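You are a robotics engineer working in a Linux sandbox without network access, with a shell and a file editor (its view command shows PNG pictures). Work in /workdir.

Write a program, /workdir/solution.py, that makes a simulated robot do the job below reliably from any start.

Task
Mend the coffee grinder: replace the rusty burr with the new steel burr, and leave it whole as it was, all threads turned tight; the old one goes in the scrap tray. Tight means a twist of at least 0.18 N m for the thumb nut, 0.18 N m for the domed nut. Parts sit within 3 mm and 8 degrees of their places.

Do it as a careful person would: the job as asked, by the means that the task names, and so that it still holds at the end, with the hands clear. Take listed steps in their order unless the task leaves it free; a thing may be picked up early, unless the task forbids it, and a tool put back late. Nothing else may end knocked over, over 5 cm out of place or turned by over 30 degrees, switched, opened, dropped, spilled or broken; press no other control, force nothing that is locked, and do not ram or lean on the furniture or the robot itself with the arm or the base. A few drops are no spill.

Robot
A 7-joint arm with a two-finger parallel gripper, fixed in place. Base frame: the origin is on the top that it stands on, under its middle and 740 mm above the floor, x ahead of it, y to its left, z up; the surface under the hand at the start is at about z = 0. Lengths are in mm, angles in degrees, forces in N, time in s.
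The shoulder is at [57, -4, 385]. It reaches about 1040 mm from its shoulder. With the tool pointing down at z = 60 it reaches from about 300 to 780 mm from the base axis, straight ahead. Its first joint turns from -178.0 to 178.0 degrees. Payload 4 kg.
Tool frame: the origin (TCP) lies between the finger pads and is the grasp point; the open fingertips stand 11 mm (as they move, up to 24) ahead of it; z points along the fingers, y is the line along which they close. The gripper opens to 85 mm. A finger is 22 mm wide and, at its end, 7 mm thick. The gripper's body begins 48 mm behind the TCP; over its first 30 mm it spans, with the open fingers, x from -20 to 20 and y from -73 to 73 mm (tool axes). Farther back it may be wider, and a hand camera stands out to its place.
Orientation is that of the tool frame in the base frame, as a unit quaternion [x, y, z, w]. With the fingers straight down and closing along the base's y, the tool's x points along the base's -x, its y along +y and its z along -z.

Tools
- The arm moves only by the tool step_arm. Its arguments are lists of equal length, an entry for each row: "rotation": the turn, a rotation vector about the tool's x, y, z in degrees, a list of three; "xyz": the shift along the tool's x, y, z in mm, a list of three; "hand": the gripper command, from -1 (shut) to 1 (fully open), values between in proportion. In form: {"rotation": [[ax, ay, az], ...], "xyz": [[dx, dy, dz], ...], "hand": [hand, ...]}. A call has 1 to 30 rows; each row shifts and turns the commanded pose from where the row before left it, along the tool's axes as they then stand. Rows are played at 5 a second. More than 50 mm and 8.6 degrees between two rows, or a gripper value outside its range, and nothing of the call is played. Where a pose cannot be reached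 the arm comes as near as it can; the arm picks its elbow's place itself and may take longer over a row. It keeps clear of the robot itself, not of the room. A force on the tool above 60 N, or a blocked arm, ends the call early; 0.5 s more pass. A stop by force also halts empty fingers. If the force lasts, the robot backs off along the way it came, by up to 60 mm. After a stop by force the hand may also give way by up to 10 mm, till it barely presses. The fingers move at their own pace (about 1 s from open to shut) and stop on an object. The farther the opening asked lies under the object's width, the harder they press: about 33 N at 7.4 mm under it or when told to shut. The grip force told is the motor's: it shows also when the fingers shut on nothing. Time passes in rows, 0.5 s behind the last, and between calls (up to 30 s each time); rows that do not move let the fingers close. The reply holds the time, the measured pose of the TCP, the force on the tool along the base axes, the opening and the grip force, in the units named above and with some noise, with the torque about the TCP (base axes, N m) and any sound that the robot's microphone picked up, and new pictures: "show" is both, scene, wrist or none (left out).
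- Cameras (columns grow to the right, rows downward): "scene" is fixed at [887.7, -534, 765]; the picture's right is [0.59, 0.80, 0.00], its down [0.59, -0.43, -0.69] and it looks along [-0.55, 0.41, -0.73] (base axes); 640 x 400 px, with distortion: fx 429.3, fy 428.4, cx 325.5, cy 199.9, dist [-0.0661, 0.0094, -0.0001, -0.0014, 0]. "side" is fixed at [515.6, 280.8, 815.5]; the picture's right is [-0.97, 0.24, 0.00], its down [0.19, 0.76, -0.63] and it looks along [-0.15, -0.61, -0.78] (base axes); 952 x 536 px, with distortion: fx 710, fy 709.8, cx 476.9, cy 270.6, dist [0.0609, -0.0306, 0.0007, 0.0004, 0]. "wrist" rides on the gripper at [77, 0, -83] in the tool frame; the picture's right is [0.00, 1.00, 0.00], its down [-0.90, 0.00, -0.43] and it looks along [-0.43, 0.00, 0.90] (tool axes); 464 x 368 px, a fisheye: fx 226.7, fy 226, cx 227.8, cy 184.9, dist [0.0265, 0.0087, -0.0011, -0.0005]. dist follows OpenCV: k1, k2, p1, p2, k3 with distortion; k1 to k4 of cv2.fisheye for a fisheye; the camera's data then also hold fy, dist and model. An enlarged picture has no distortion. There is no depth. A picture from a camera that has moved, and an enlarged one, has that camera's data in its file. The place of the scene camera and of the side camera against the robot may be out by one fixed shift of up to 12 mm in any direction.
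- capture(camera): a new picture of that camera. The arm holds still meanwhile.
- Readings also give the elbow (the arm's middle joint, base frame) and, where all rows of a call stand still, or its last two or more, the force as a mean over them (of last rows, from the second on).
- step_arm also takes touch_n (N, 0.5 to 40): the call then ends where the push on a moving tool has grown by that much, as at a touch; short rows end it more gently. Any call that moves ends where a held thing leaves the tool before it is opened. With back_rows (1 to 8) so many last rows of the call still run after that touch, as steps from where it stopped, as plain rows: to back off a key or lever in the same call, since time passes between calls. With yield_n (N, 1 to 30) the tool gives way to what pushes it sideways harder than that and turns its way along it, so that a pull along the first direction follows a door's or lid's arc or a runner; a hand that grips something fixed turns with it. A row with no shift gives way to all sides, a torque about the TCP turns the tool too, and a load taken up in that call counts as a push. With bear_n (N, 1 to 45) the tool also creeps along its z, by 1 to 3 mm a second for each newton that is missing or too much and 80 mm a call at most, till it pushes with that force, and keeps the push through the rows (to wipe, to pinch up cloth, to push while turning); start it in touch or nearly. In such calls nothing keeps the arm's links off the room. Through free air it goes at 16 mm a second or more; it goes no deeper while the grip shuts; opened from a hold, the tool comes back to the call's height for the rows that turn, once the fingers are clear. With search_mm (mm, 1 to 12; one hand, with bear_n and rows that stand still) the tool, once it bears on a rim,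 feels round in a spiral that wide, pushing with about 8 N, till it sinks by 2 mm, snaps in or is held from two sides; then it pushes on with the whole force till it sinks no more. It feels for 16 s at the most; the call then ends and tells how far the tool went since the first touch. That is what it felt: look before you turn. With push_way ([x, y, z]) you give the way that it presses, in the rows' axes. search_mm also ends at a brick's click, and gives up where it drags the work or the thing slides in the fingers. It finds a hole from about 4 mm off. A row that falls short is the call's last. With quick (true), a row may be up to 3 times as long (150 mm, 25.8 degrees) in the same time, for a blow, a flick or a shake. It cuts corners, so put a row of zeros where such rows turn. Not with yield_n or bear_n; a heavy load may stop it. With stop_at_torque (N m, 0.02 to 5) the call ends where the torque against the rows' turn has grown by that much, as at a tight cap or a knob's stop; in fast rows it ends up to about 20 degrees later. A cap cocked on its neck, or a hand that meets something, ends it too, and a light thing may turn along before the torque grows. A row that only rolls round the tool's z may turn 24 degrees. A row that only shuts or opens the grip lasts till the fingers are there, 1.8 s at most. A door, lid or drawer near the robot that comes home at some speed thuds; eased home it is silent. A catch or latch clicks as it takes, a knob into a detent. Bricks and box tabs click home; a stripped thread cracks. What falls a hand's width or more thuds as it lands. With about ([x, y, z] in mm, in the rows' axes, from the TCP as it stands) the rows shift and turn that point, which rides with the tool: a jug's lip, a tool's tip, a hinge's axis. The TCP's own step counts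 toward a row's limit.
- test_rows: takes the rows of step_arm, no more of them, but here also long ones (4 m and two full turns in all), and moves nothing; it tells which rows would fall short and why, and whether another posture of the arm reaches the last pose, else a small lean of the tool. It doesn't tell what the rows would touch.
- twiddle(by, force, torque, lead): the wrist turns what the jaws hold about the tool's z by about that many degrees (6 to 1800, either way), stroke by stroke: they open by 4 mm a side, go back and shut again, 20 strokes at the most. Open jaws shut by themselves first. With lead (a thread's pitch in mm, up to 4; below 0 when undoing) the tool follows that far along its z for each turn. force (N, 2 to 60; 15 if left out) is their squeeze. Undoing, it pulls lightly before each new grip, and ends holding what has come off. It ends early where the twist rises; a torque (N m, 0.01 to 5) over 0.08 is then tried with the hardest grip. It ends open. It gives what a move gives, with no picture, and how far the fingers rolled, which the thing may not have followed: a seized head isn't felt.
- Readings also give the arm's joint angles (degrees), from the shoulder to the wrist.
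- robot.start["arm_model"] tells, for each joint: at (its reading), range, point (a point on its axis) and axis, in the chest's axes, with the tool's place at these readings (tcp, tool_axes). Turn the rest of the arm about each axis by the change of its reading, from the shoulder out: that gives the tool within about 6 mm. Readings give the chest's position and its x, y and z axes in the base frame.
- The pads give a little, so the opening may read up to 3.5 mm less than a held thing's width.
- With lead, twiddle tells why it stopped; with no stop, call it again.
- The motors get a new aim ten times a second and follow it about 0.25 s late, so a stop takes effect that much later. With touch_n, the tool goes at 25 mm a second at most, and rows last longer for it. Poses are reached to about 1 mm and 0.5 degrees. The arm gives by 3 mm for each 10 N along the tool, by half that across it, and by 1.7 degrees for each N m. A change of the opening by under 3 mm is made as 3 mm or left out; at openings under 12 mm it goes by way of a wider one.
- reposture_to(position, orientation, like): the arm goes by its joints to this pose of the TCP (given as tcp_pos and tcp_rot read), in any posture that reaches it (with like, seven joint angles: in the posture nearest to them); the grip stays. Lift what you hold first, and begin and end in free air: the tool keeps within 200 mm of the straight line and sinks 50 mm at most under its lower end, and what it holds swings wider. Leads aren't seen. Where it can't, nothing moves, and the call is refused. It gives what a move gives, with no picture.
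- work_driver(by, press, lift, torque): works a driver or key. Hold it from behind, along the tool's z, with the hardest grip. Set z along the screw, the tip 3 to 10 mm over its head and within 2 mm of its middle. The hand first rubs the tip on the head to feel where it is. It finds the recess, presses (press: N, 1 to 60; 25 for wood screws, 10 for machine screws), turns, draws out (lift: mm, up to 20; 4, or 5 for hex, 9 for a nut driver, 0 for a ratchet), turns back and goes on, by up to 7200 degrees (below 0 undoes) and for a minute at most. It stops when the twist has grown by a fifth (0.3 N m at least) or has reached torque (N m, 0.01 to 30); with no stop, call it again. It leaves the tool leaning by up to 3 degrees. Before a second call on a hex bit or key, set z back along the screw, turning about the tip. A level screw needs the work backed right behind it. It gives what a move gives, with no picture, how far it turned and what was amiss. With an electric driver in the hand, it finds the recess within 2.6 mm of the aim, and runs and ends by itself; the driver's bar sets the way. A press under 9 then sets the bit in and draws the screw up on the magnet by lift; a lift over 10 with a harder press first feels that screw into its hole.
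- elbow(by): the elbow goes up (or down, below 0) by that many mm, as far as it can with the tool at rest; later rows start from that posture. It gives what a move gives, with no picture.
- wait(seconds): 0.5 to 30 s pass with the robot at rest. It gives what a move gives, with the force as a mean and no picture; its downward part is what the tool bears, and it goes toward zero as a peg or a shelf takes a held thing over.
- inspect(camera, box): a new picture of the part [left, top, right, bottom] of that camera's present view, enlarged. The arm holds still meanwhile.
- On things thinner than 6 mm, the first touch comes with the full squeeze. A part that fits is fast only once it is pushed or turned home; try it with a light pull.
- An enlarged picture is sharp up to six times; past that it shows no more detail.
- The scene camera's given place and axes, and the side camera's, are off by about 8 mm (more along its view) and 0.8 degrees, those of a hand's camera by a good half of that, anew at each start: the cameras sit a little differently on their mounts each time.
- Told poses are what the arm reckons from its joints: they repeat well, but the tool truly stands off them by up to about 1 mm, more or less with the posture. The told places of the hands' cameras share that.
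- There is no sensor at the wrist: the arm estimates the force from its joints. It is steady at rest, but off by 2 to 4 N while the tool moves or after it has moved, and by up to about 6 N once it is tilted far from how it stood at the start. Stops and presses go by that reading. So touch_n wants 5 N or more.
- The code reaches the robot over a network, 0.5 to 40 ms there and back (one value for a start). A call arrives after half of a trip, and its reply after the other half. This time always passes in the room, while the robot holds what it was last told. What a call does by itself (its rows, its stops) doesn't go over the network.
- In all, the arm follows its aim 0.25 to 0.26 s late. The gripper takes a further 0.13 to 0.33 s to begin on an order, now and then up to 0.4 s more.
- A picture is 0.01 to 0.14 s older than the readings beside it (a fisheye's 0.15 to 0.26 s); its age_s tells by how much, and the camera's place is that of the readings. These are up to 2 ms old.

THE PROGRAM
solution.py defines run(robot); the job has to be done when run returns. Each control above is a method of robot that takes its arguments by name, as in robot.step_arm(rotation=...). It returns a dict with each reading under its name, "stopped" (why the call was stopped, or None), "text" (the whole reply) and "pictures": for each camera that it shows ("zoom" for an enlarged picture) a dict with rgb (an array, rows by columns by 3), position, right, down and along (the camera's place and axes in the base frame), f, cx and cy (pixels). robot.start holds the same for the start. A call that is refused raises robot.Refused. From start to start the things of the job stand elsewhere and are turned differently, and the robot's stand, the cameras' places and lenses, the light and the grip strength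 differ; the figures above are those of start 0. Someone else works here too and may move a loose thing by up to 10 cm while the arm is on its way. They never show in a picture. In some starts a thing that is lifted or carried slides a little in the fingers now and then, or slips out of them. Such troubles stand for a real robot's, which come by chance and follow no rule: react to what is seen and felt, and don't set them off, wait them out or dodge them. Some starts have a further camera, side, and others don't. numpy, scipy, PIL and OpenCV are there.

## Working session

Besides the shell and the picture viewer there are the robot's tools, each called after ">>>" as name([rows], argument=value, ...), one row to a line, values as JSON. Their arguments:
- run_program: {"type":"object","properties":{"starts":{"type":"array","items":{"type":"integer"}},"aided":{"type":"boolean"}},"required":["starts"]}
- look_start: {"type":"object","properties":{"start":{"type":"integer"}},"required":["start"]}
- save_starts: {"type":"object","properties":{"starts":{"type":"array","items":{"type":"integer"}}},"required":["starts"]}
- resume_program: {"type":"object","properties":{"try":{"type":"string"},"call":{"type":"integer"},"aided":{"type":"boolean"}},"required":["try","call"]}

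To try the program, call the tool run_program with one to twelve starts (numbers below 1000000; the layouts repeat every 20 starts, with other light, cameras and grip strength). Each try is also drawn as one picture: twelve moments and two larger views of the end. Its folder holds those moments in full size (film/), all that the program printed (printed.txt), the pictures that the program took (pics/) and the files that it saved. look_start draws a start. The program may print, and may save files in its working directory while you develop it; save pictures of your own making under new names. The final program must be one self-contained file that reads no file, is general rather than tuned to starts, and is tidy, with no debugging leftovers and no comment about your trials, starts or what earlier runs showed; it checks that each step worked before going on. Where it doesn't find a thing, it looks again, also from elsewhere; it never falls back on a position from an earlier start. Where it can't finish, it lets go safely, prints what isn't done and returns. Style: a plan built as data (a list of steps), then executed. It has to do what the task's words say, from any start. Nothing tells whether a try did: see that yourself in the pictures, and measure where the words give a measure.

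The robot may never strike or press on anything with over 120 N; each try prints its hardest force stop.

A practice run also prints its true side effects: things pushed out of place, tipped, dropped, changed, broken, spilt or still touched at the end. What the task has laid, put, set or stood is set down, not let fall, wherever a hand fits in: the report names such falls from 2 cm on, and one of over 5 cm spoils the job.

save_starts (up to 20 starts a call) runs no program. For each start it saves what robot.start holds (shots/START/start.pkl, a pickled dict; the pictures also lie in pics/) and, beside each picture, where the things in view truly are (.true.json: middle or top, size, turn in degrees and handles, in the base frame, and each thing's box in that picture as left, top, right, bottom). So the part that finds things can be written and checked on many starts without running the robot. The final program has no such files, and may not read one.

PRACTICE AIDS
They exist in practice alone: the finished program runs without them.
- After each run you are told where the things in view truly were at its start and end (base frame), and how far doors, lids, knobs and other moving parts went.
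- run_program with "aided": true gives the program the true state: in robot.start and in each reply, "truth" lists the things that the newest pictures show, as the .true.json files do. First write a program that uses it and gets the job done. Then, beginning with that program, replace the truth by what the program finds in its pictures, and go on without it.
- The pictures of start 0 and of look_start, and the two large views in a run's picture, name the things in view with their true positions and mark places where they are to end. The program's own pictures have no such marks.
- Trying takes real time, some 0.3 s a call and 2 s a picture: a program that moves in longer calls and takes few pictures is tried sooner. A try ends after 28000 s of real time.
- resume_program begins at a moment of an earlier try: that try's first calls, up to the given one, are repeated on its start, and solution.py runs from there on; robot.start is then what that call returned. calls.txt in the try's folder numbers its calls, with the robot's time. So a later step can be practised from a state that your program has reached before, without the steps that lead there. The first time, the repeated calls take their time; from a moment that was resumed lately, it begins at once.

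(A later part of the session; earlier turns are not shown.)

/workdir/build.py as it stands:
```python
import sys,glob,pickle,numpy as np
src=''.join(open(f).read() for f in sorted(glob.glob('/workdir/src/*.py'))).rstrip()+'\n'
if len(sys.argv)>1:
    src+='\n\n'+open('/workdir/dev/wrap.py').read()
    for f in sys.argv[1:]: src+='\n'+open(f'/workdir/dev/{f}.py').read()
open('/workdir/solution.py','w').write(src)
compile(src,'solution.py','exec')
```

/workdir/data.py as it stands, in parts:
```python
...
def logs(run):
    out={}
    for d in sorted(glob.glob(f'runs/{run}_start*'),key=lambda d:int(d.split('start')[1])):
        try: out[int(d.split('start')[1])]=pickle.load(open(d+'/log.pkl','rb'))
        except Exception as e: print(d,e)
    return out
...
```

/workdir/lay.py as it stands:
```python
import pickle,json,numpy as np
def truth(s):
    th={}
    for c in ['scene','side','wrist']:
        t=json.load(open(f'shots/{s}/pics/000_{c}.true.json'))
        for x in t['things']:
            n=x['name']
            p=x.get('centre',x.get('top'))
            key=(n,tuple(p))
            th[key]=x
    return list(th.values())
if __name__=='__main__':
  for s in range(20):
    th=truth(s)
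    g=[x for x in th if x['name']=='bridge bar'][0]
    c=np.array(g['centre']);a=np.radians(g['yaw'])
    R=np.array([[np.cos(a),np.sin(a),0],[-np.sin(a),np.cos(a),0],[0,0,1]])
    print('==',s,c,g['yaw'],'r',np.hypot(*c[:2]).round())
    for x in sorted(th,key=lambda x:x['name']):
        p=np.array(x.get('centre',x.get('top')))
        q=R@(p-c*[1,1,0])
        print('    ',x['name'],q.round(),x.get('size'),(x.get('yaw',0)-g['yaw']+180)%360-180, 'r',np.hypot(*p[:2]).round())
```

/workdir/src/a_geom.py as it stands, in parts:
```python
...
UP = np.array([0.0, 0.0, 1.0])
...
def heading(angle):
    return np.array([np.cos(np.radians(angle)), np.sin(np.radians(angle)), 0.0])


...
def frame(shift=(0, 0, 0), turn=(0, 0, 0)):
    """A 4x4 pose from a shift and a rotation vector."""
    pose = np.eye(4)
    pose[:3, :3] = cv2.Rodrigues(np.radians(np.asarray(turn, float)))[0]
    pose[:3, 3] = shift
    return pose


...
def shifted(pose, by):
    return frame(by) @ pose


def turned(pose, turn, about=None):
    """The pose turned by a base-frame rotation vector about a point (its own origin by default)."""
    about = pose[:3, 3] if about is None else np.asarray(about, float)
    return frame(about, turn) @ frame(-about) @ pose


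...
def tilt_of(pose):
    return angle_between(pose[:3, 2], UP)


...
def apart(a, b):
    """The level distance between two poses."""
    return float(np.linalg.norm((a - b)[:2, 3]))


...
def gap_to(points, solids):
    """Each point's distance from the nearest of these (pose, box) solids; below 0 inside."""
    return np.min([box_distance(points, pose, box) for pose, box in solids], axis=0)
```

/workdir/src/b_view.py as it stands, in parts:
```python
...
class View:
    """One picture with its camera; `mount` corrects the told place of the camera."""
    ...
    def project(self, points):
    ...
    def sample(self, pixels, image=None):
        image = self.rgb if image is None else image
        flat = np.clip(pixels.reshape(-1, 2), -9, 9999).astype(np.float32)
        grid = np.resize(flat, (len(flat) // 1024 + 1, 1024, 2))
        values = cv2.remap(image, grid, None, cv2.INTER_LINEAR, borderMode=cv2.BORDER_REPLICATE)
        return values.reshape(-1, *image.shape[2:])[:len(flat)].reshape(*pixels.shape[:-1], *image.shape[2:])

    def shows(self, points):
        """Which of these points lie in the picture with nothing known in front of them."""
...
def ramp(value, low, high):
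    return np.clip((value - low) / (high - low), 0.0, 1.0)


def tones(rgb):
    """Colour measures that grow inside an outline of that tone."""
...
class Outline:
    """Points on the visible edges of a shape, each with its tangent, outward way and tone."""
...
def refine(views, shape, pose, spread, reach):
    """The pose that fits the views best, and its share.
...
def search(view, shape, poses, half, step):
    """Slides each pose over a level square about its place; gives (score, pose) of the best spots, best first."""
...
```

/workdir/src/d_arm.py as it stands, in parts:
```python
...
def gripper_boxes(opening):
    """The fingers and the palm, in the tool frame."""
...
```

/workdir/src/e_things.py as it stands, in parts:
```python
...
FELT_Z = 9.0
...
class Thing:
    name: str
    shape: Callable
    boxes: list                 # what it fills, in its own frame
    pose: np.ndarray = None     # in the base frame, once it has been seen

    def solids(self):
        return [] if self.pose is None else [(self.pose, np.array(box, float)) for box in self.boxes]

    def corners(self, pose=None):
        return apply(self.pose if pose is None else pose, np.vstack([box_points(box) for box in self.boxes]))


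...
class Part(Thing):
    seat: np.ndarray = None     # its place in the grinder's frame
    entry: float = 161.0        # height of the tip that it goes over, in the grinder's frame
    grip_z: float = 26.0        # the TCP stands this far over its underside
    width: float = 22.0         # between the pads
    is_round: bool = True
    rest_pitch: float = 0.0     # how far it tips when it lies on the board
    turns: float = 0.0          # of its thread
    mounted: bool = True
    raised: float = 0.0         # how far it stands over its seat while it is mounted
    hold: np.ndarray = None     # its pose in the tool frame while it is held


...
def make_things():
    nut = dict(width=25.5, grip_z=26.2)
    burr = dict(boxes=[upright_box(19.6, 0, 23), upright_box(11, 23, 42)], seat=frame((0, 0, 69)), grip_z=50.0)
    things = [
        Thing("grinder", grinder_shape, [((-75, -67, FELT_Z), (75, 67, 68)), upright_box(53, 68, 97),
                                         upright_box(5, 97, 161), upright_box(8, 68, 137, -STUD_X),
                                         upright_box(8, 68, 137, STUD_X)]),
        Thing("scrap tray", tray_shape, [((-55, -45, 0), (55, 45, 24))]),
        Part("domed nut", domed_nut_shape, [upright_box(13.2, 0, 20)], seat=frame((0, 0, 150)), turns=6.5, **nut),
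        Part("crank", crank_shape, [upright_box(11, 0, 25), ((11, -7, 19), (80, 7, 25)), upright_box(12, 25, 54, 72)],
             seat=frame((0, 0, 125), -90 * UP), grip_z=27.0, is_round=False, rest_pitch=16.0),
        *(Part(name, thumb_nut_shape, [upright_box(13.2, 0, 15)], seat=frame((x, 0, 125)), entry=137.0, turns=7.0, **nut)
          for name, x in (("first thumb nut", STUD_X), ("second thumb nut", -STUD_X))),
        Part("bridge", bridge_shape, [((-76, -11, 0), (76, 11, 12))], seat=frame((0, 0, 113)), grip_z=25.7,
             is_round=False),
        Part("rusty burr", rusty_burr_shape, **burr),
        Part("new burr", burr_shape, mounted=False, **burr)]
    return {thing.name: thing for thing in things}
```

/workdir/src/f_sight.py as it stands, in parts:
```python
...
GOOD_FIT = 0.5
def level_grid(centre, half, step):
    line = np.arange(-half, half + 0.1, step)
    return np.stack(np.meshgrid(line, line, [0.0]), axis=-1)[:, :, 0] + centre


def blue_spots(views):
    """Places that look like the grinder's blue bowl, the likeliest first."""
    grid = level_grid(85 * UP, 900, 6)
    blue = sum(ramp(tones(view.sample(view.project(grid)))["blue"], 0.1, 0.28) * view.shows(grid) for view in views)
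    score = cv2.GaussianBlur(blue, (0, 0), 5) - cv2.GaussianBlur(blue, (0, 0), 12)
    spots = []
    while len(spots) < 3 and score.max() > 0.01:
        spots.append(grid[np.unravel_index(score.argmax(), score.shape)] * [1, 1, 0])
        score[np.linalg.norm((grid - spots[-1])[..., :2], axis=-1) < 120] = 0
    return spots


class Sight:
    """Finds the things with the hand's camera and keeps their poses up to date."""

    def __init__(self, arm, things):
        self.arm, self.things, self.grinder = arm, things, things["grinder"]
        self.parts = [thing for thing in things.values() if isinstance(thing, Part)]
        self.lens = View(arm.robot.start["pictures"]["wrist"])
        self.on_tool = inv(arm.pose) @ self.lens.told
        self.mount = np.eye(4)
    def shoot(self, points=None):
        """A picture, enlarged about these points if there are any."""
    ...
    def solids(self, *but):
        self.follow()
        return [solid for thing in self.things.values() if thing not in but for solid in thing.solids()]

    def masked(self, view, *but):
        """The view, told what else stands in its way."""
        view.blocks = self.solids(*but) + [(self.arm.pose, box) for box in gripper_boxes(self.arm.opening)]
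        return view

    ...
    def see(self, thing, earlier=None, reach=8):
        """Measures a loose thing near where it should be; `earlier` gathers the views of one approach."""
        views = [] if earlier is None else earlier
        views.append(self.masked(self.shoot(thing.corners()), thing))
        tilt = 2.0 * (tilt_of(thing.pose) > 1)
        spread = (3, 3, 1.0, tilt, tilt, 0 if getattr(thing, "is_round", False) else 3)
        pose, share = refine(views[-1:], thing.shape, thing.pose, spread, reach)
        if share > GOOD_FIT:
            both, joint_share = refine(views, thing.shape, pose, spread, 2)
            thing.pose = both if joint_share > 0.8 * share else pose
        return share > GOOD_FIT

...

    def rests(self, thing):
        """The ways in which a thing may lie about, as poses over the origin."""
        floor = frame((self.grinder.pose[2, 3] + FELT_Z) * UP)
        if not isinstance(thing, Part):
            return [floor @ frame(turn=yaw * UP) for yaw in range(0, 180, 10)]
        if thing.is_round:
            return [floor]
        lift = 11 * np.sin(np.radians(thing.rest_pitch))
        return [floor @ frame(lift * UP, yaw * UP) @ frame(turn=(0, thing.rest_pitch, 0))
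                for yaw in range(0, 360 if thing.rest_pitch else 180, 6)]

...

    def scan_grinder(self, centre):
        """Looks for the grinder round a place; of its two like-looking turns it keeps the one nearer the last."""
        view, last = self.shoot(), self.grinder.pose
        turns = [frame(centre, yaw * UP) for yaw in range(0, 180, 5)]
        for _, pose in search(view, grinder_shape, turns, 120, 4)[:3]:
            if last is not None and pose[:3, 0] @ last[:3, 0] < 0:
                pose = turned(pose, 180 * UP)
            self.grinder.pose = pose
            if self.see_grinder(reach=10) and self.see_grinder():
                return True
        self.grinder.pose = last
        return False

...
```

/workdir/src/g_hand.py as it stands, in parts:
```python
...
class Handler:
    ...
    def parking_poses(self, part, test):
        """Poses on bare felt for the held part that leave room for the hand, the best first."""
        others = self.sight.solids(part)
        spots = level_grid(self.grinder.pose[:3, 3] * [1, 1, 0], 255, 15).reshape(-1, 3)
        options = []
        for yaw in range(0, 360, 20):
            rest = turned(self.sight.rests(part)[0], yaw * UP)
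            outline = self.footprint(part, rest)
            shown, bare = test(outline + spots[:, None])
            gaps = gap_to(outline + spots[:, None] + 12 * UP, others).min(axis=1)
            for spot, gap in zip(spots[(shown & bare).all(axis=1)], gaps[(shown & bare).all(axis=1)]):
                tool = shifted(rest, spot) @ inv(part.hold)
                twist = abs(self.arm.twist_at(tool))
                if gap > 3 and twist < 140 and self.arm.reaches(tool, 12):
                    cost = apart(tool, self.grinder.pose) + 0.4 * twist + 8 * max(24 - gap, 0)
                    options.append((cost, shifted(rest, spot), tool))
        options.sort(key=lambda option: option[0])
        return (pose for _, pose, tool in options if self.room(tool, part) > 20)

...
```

View /workdir/v/a.png

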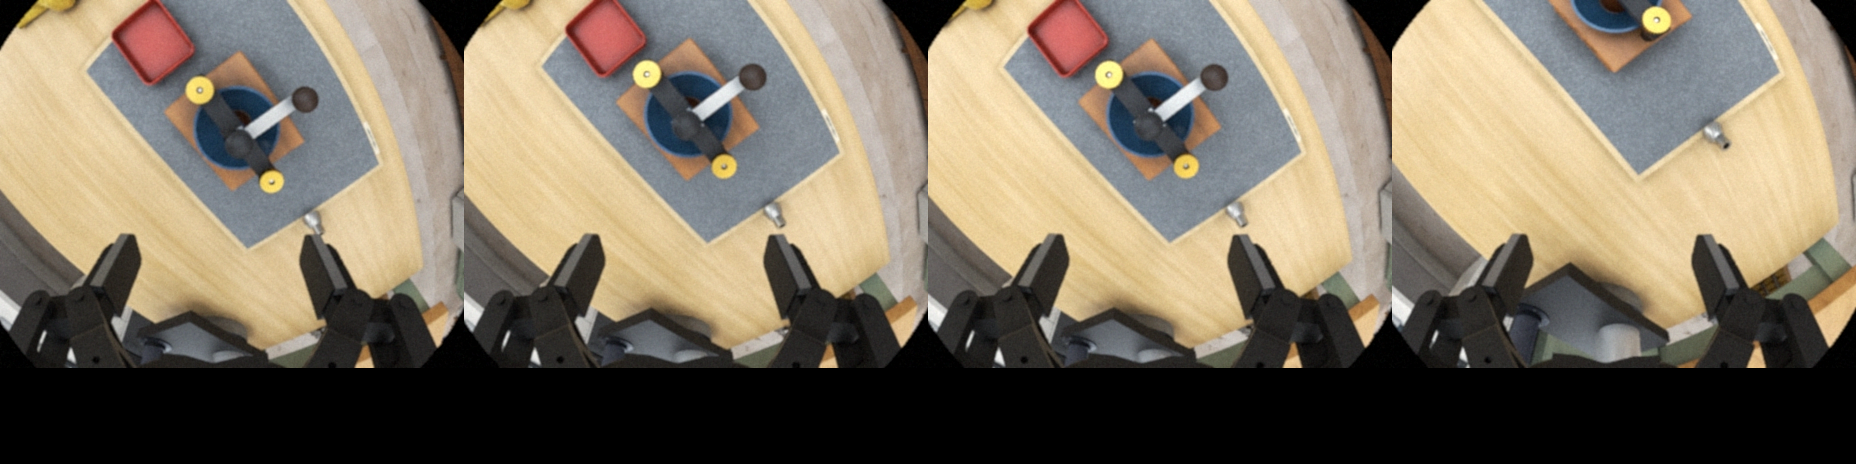

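```bash
cd /workdir; python3 - <<'E'
def sub(f,a,b):
    s=open(f).read(); assert a in s,(f,a); open(f,'w').write(s.replace(a,b))
f='src/f_sight.py'
s=open(f).read()
a=s.index("def blue_spots"); b=s.index("class Sight")
s=s[:a]+'''def peaks(score, grid, count, least, spacing):
    """The places of the highest scores on a grid, the highest first."""
    spots = []
    while len(spots) < count and score.max() > least:
        spots.append(grid[np.unravel_index(score.argmax(), score.shape)] * [1, 1, 0])
        score = score * (np.linalg.norm((grid - spots[-1])[..., :2], axis=-1) > spacing)
    return spots


def blue_spots(views):
    """Places that look like the grinder's blue bowl."""
    grid = level_grid(85 * UP, 900, 6)
    blue = sum(ramp(tones(view.sample(view.project(grid)))["blue"], 0.1, 0.28) * view.shows(grid) for view in views)
    return peaks(cv2.GaussianBlur(blue, (0, 0), 5) - cv2.GaussianBlur(blue, (0, 0), 12), grid, 3, 0.01, 120)


def odd_spots(view, centre):
    """Places round a centre where something small and unknown stands out from the ground."""
    grid = level_grid(centre * [1, 1, 0] + 24 * UP, 300, 2)
    image = view.sample(view.project(grid))
    ground = cv2.medianBlur(image.astype(np.uint8), 35)
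    odd = ramp(np.linalg.norm(image - ground, axis=-1) / (ground.mean(axis=-1) + 40.0), 0.15, 0.5)
    free = cv2.erode((view.shows(grid) & (gap_to(grid, view.blocks) > 0)).astype(np.uint8), np.ones((5, 5)))
    odd = (odd * free).astype(np.float32)
    score = cv2.GaussianBlur(odd, (0, 0), 4) - 1.5 * cv2.GaussianBlur(odd, (0, 0), 18)
    return peaks(score * np.exp(-np.sum((grid - centre)[..., :2] ** 2, axis=-1) / 300 ** 2), grid, 5, 0.03, 30)


'''+s[b:]
a=s.index("    def rests(self"); b=s.index("    def scan_grinder")
s=s[:a]+'''    def resting(self, thing, yaw=0.0):
        """How a thing stands on the board, as a pose over the origin."""
        lift = self.grinder.pose[2, 3] + FELT_Z + 11 * np.sin(np.radians(thing.rest_pitch))
        return frame(lift * UP, yaw * UP) @ frame(turn=(0, thing.rest_pitch, 0))

    def scan(self, thing, centre):
        """Looks for a loose thing all round a place, from where the hand is."""
        view = self.shoot()
        if thing.is_round:
            guesses = [shifted(self.resting(thing), spot) for spot in odd_spots(self.masked(view, thing), centre)]
        else:
            cells = level_grid(centre * [1, 1, 0], 240, 80).reshape(-1, 3)
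            rests = [self.resting(thing, yaw) for yaw in range(0, 360 if thing.rest_pitch else 180, 6)]
            found = search(view, thing.shape, [shifted(rest, cell) for cell in cells for rest in rests], 40, 4)
            self.masked(view, thing)
            guesses = []
            for _, pose in found[:200]:
                if view.shows(thing.corners(pose)).mean() > 0.7 and all(apart(pose, p) > 12 for p in guesses):
                    guesses.append(pose)
        best = (GOOD_FIT + 0.1, None)
        for guess in guesses[:5]:
            best = max(best, self.examine(thing, guess), key=lambda item: item[0])
            if best[0] > 0.8:
                break
        if best[1] is not None:
            thing.pose = best[1]
        return best[1] is not None

    def examine(self, thing, guess):
        """The share and pose of the best fit near a guess; it leans only where that fits clearly better."""
        view = self.shoot(np.vstack([thing.corners(shifted(guess, 20 * heading(way))) for way in (0, 90, 180, 270)]))
        starts = [guess]
        if thing.is_round:
            leans = [frame(turn=25 * heading(way)) for way in range(0, 360, 30)]
            found = search(view, thing.shape, [guess @ frame((0, 0, -5)) @ lean for lean in leans], 36, 1.5)
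            starts = [pose for _, pose in search(view, thing.shape, starts, 30, 1.0) + found[:3]]
        self.masked(view, thing)
        yaw, fits = 0 if thing.is_round else 4, [(0.0, guess)]
        for start in starts:
            for tilt in (0, 6):
                pose, share = refine([view], thing.shape, start, (3, 3, 4, tilt, tilt, yaw), 4 if thing.is_round else 8)
                if Outline(thing.shape, view, pose).in_sight > 0.6 and gap_to(pose[:3, 3] + 8 * UP, view.blocks) > -9:
                    fits.append((share - 0.08 * (tilt_of(pose) > 0.1), pose))
        return max(fits, key=lambda item: item[0])

'''+s[b:]
s=s.replace('0 if getattr(thing, "is_round", False) else 3','0 if thing.is_round else 3')
open(f,'w').write(s)
sub('src/g_hand.py',"turned(self.sight.rests(part)[0], yaw * UP)","self.sight.resting(part, yaw)")
f='src/e_things.py'
sub(f,'''    is_round: bool = True
    rest_pitch: float = 0.0     # how far it tips when it lies on the board
''','')
sub(f,'''    pose: np.ndarray = None     # in the base frame, once it has been seen
''','''    is_round: bool = False
    rest_pitch: float = 0.0     # how far it tips when it lies on the board
    pose: np.ndarray = None     # in the base frame, once it has been seen
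''')
sub(f,"dict(width=25.5,","dict(is_round=True, width=25.5,")
sub(f,"seat=frame((0, 0, 69)), grip_z=50.0)","is_round=True,\n                seat=frame((0, 0, 69)), grip_z=50.0)")
sub(f,"grip_z=27.0, is_round=False,","grip_z=27.0,")
sub(f,"grip_z=25.7,\n             is_round=False)","grip_z=25.7)")
E
cat > t10.py <<'E'
from devv import *
from lay import truth
L=logs('007'); M4=pickle.load(open('M4.pkl','rb')); M3,GG=pickle.load(open('M3.pkl','rb'))
def tool(r): return frame(r['tcp_pos'],Rot.from_quat(r['tcp_rot']).as_rotvec(degrees=True))
for s in L:
    e=L[s][0]; v=View(e['pic'],M4[s]); T=make_things(); g=T['grinder']; g.pose=GG[s]
    tr={x['name']:x for x in truth(s)}
    t=tr['mend scrap']; T['scrap tray'].pose=frame([*t['top'][:2],9],t['yaw']*UP)
    for p in T.values():
        if isinstance(p,Part) and p.mounted: p.pose=g.pose@p.seat
    v.blocks=[x for t in T.values() for x in t.solids()]+[(tool(e['r']),b) for b in gripper_boxes(85)]
    print(s,[int(np.hypot(*(p[:2]-tr['new steel burr']['centre'][:2]))) for p in odd_spots(v,g.pose[:3,3])])
E
python3 t10.py; python3 build.py e5a
```

```text
1 [14, 16, 412, 442, 373]
2 [15, 22, 99, 414, 187]
3 [71, 341, 23, 7, 465]
4 [1, 483, 190, 148, 354]
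5 [16, 19, 59, 369, 255]
8 [24, 355, 477, 101, 185]
10 [337, 29, 43, 14, 484]
11 [359, 478, 136, 30, 160]
14 [13, 103, 25, 468, 206]
16 [17, 17, 184, 346, 95]
17 [16, 22, 41, 105, 429]
19 [24, 464, 88, 26, 195]
```

```bash
cd /workdir && ls . src dev runs && wc -l src/*.py && cat build.py && cat src/a_geom.py src/b_view.py
```

```text
.:
M.pkl
M0.pkl
M2.pkl
M3.pkl
M4.pkl
build.py
data.py
dev
devv.py
fv.py
lay.py
mont.py
pics
runs
shots
solution.py
src
start0
t1.py
t10.py
t2.py
t3.py
t4.py
t5.py
t6.py
t7.py
t8.py
t9.py
v

dev:
e1.py
e2.py
e3.py
e4.py
e5.py
e5a.py
e6.py
lib.py
wrap.py

runs:
002_start0
003_start0
004_start0
005_start0
006_start0
007_start1
007_start10
007_start11
007_start14
007_start16
007_start17
007_start19
007_start2
007_start3
007_start4
007_start5
007_start8
008_start0
008_start1
008_start11
008_start16
009_start0
009_start5

src:
a_geom.py
b_view.py
c_shapes.py
d_arm.py
e_things.py
f_sight.py
g_hand.py
h_job.py
  113 src/a_geom.py
  192 src/b_view.py
  123 src/c_shapes.py
  137 src/d_arm.py
   57 src/e_things.py
  212 src/f_sight.py
  203 src/g_hand.py
  190 src/h_job.py
 1227 total
import sys,glob,pickle,numpy as np
src=''.join(open(f).read() for f in sorted(glob.glob('/workdir/src/*.py'))).rstrip()+'\n'
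if len(sys.argv)>1:
    src+='\n\n'+open('/workdir/dev/wrap.py').read()
    for f in sys.argv[1:]: src+='\n'+open(f'/workdir/dev/{f}.py').read()
open('/workdir/solution.py','w').write(src)
compile(src,'solution.py','exec')
from dataclasses import dataclass
from functools import reduce
from typing import Callable

import cv2
import numpy as np
from scipy.ndimage import gaussian_filter1d
from scipy.spatial.transform import Rotation as Rot

# ---------------------------------------------------------------- geometry (mm, degrees)

UP = np.array([0.0, 0.0, 1.0])


def wrap(angle):
    return (angle + 180.0) % 360.0 - 180.0


def unit(v):
    v = np.asarray(v, float)
    return v / np.maximum(np.linalg.norm(v, axis=-1, keepdims=True), 1e-9)


def heading(angle):
    return np.array([np.cos(np.radians(angle)), np.sin(np.radians(angle)), 0.0])


def bearing(v):
    return float(np.degrees(np.arctan2(v[1], v[0])))


def angle_between(a, b):
    return float(np.degrees(np.arccos(np.clip(unit(a) @ unit(b), -1.0, 1.0))))


def frame(shift=(0, 0, 0), turn=(0, 0, 0)):
    """A 4x4 pose from a shift and a rotation vector."""
    pose = np.eye(4)
    pose[:3, :3] = cv2.Rodrigues(np.radians(np.asarray(turn, float)))[0]
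    pose[:3, 3] = shift
    return pose


def turn_of(pose):
    return Rot.from_matrix(pose[:3, :3]).as_rotvec(degrees=True)


def inv(pose):
    return np.linalg.inv(pose)


def apply(pose, points):
    return np.asarray(points, float) @ pose[:3, :3].T + pose[:3, 3]


def shifted(pose, by):
    return frame(by) @ pose


def turned(pose, turn, about=None):
    """The pose turned by a base-frame rotation vector about a point (its own origin by default)."""
    about = pose[:3, 3] if about is None else np.asarray(about, float)
    return frame(about, turn) @ frame(-about) @ pose


def swing(a, b):
    """The rotation vector of the shortest turn that takes direction a to direction b."""
    return unit(np.cross(a, b)) * angle_between(a, b)


def tilt_of(pose):
    return angle_between(pose[:3, 2], UP)


def pointing(position, head, lean=(0, 0, 0)):
    """A tool pose with the fingers down and the camera toward the bearing `head`, then leaned."""
    return turned(frame(position, head * UP) @ frame(turn=(180, 0, 0)), lean)


def lean_of(tool):
    return swing(-UP, tool[:3, 2])


def head_of(tool):
    return bearing(turned(tool, -lean_of(tool))[:3, 0])


def backed(tool, by):
    return tool @ frame((0, 0, -by))


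def apart(a, b):
    """The level distance between two poses."""
    return float(np.linalg.norm((a - b)[:2, 3]))


def box_points(box, gap=1e9):
    """A lattice through a box (low corner, high corner); its corners alone by default."""
    axes = [np.linspace(low, high, int((high - low) / gap) + 2) for low, high in zip(*box)]
    return np.stack(np.meshgrid(*axes), axis=-1).reshape(-1, 3)


def box_distance(points, pose, box):
    local = apply(inv(pose), points)
    beyond = np.maximum(box[0] - local, local - box[1])
    return np.linalg.norm(np.maximum(beyond, 0), axis=-1) + np.minimum(beyond.max(axis=-1), 0)


def gap_to(points, solids):
    """Each point's distance from the nearest of these (pose, box) solids; below 0 inside."""
    return np.min([box_distance(points, pose, box) for pose, box in solids], axis=0)


# ---------------------------------------------------------------- pictures and outline fitting

class View:
    """One picture with its camera; `mount` corrects the told place of the camera."""

    def __init__(self, picture, mount=np.eye(4)):
        self.rgb = np.asarray(picture["rgb"], np.float32)
        axes = np.column_stack([picture["right"], picture["down"], picture["along"]])
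        self.told = frame(picture["position"], turn_of(axes))
        self.pose = self.told @ mount
        self.focal = np.array([picture["f"], picture.get("fy", picture["f"])], float)
        self.centre = np.array([picture["cx"], picture["cy"]], float)
        self.model = picture.get("model")
        self.dist = picture.get("dist")
        self.blocks = []

    @property
    def eye(self):
        return self.pose[:3, 3]

    def project(self, points):
        local = (np.asarray(points, float) - self.eye) @ self.pose[:3, :3]
        xy = local[..., :2] / np.maximum(local[..., 2:], 1e-3)
        r = np.maximum(np.linalg.norm(xy, axis=-1, keepdims=True), 1e-9)
        if self.model == "fisheye":
            a = np.arctan(r)
            xy = xy / r * a * (1 + sum(k * a ** (2 * i + 2) for i, k in enumerate(self.dist)))
        elif self.model == "radial":
            r2 = np.minimum(r, 1.5) ** 2
            xy = xy * (1 + self.dist[0] * r2 + self.dist[1] * r2 ** 2)
        return xy * self.focal + self.centre

    def scale(self, point):
        """Pixels to the millimetre at a point."""
        return self.focal[0] / np.linalg.norm(point - self.eye)

    def sample(self, pixels, image=None):
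        image = self.rgb if image is None else image
        flat = np.clip(pixels.reshape(-1, 2), -9, 9999).astype(np.float32)
        grid = np.resize(flat, (len(flat) // 1024 + 1, 1024, 2))
        values = cv2.remap(image, grid, None, cv2.INTER_LINEAR, borderMode=cv2.BORDER_REPLICATE)
        return values.reshape(-1, *image.shape[2:])[:len(flat)].reshape(*pixels.shape[:-1], *image.shape[2:])

    def shows(self, points):
        """Which of these points lie in the picture with nothing known in front of them."""
        pixels = self.project(points)
        seen = np.all((pixels > 2) & (pixels < np.array(self.rgb.shape[1::-1]) - 3), axis=-1)
        for pose, (low, high) in self.blocks:
            start = apply(inv(pose), self.eye)
            way = apply(inv(pose), points) - start + 1e-9
            ends = (low - start) / way, (high - start) / way
            enter, leave = np.minimum(*ends).max(axis=-1), np.maximum(*ends).min(axis=-1)
            seen &= ~((enter < leave) & (leave > 0) & (leave < 1))
        return seen


def ramp(value, low, high):
    return np.clip((value - low) / (high - low), 0.0, 1.0)


def tones(rgb):
    """Colour measures that grow inside an outline of that tone."""
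    r, g, b = np.moveaxis(rgb, -1, 0)
    total = r + g + b + 30.0
    light = np.log(total) / 3
    return {"blue": (b - r) / total, "gold": (r + g - 2 * b) / total, "red": (r - g) / total,
            "light": light, "dark": -light}


class Outline:
    """Points on the visible edges of a shape, each with its tangent, outward way and tone."""

    def __init__(self, shape, view, pose):
        eye = apply(inv(pose), view.eye)
        pieces = shape(eye)
        points, along, outward = (np.vstack([piece[i] for piece in pieces]) for i in range(3))
        tone = np.concatenate([[piece[3]] * len(piece[0]) for piece in pieces])
        pixels = view.project(apply(pose, points))
        keep = view.shows(apply(pose, points))
        self.points, self.tone, self.pixels = points[keep], tone[keep], pixels[keep]
        self.view, self.in_sight = view, np.sum(keep) / max(len(keep), 1)
        self.along = unit(view.project(apply(pose, self.points + 0.05 * along[keep])) - self.pixels)
        normal = self.along[:, ::-1] * [1, -1]
        out = view.project(apply(pose, self.points + 0.05 * outward[keep])) - self.pixels
        self.normal = normal * np.where(np.sum(normal * out, axis=1) < 0, -1, 1)[:, None]

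    def edges(self, reach):
        """Edge strength (0..1) along each normal, up to `reach` pixels either way, and its exact place."""
        steps = np.arange(-reach - 4, reach + 5)
        line = self.pixels[:, None] + steps[None, :, None] * self.normal[:, None]
        colour = np.mean([self.view.sample(line + k * self.along[:, None]) for k in (-2, -1, 0, 1, 2)], axis=0)
        level = gaussian_filter1d(colour.mean(axis=2), 2.0, axis=1)
        slope = np.linalg.norm(gaussian_filter1d(colour, 0.9, axis=1, order=1), axis=2) / (level + 40.0)
        left, mid, right = slope[:, 3:-5], slope[:, 4:-4], slope[:, 5:-3]
        peak = (mid > left) & (mid >= right)
        place = steps[4:-4] + np.clip(0.5 * (right - left) / np.maximum(2 * mid - left - right, 1e-9), -0.5, 0.5)
        strength = peak * np.maximum(mid - 0.02, 0.0) / (mid + 0.05)
        for name, measure in tones(colour).items():
            rows = self.tone == name
            step = (measure[rows, 2:-6] + measure[rows, 1:-7] - measure[rows, 6:-2] - measure[rows, 7:-1]) / 2
            strength[rows] *= ramp(step, 0.0, 0.04)
        return strength, place


def fit(scene, spread, reach, rounds=7):
    """Fits outlines to picture edges.

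    scene(x) lists (view, shape, pose) for the parameters x; `spread` is their expected size about 0 and
    `reach` how many pixels off the outlines may start. Returns x and the share of the outlines that lies on edges.
    """
    spread = np.asarray(spread, float)
    x = np.zeros(len(spread))
    share = 0.0

    def offsets(outlines, values):
        return np.concatenate([np.sum((view.project(apply(pose, o.points)) - o.pixels) * o.normal, axis=1)
                               for o, (view, _, pose) in zip(outlines, scene(values))])

    for turn in range(rounds):
        outlines = [Outline(shape, view, pose) for view, shape, pose in scene(x)]
        if sum(len(o.points) for o in outlines) < 12:
            return x, 0.0
        span = int(max(reach * 0.5 ** turn, 3))
        strength, place = (np.vstack(part) for part in zip(*(o.edges(span) for o in outlines)))
        slopes = np.column_stack([offsets(outlines, x + 0.01 * step) * 100 for step in np.diag(spread)])
        move = best_move(strength, slopes, x / spread, span) if span > 4 else np.zeros(len(x))
        rows = np.arange(len(place))
        for width in np.geomspace(max(span / 4, 1.5), max(span / 10, 0.8), 5):
            miss = place - (slopes @ move)[:, None]
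            weights = strength / (1 + (miss / width) ** 2) ** 2
            best = weights.argmax(axis=1)
            weight = weights[rows, best] / max(width, 1.0) ** 2
            normal = slopes.T @ (slopes * weight[:, None]) + np.eye(len(x))
            move = np.linalg.solve(normal, slopes.T @ (weight * place[rows, best]) - x / spread)
        x = x + move * spread
        share = float(np.mean(np.max(ramp(strength, 0.0, 0.3) * (np.abs(miss) < 1.3), axis=1)))
    scene(x)
    return x, share


def best_move(strength, slopes, start, span):
    """A seeded random search for the parameter step that puts most outline points on edges."""
    random = np.random.default_rng(0)
    rows = np.arange(0, len(slopes), len(slopes) // 300 + 1)
    shape = np.linalg.cholesky(np.linalg.inv(slopes.T @ slopes / len(slopes) / (span / 2.5) ** 2 + np.eye(len(start))))
    moves = np.zeros((1, len(start)))
    for size in (1.0, 0.4, 0.15):
        blur = max(span * size / 7, 0.8)
        field = gaussian_filter1d(strength[rows], blur, axis=1, mode="constant") * blur * 2.5
        field = np.pad(np.minimum(field, 0.8), ((0, 0), (1, 1)))
        tries = moves[random.integers(len(moves), size=3000)]
        moves = np.vstack([moves, tries + random.normal(size=tries.shape) @ shape.T * size])
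        at = np.clip((moves @ slopes[rows].T).round().astype(int) + span + 1, 0, 2 * span + 2)
        score = field[np.arange(len(rows)), at].mean(axis=1) - 0.005 * np.sum((moves + start) ** 2, axis=1)
        moves = moves[np.argsort(-score)[:12]]
    return moves[0]


def refine(views, shape, pose, spread, reach):
    """The pose that fits the views best, and its share.

    `spread` holds the expected shifts and turns in the pose's own axes, `reach` how many mm it may be off.
    """
    pixels = reach * max(view.scale(pose[:3, 3]) for view in views)
    x, share = fit(lambda x: [(view, shape, pose @ frame(x[:3], x[3:])) for view in views],
                   np.maximum(spread, 1e-3), np.clip(pixels, 5, 60))
    return pose @ frame(x[:3], x[3:]), share


def search(view, shape, poses, half, step):
    """Slides each pose over a level square about its place; gives (score, pose) of the best spots, best first."""
    line = np.arange(-half, half + 0.1, step)
    shifts = np.stack(np.meshgrid(line, line, [0.0]), axis=-1).reshape(-1, 3)
    blurred = cv2.GaussianBlur(view.rgb, (0, 0), 0.7)
    found = []
    for pose in poses:
        outline = Outline(shape, view, pose)
        if outline.in_sight < 0.5:
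            continue
        some = slice(None, None, len(outline.points) // 60 + 1)
        pixels = view.project(apply(pose, outline.points[some]) + shifts[:, None])
        across = outline.normal[some] * max(0.6 * step * view.scale(pose[:3, 3]), 1.5)
        inner, outer = view.sample(pixels - across, blurred), view.sample(pixels + across, blurred)
        score = ramp(np.linalg.norm(inner - outer, axis=-1) / ((inner + outer).mean(axis=-1) / 2 + 40.0), 0.1, 0.5)
        for (name, inside), outside in zip(tones(inner).items(), tones(outer).values()):
            rows = outline.tone[some] == name
            score[:, rows] *= ramp((inside - outside)[:, rows], 0.0, 0.08)
        score = score.mean(axis=1) * np.sqrt(outline.in_sight)
        found.append((float(score.max()), shifted(pose, shifts[score.argmax()])))
    return sorted(found, key=lambda item: -item[0])
```

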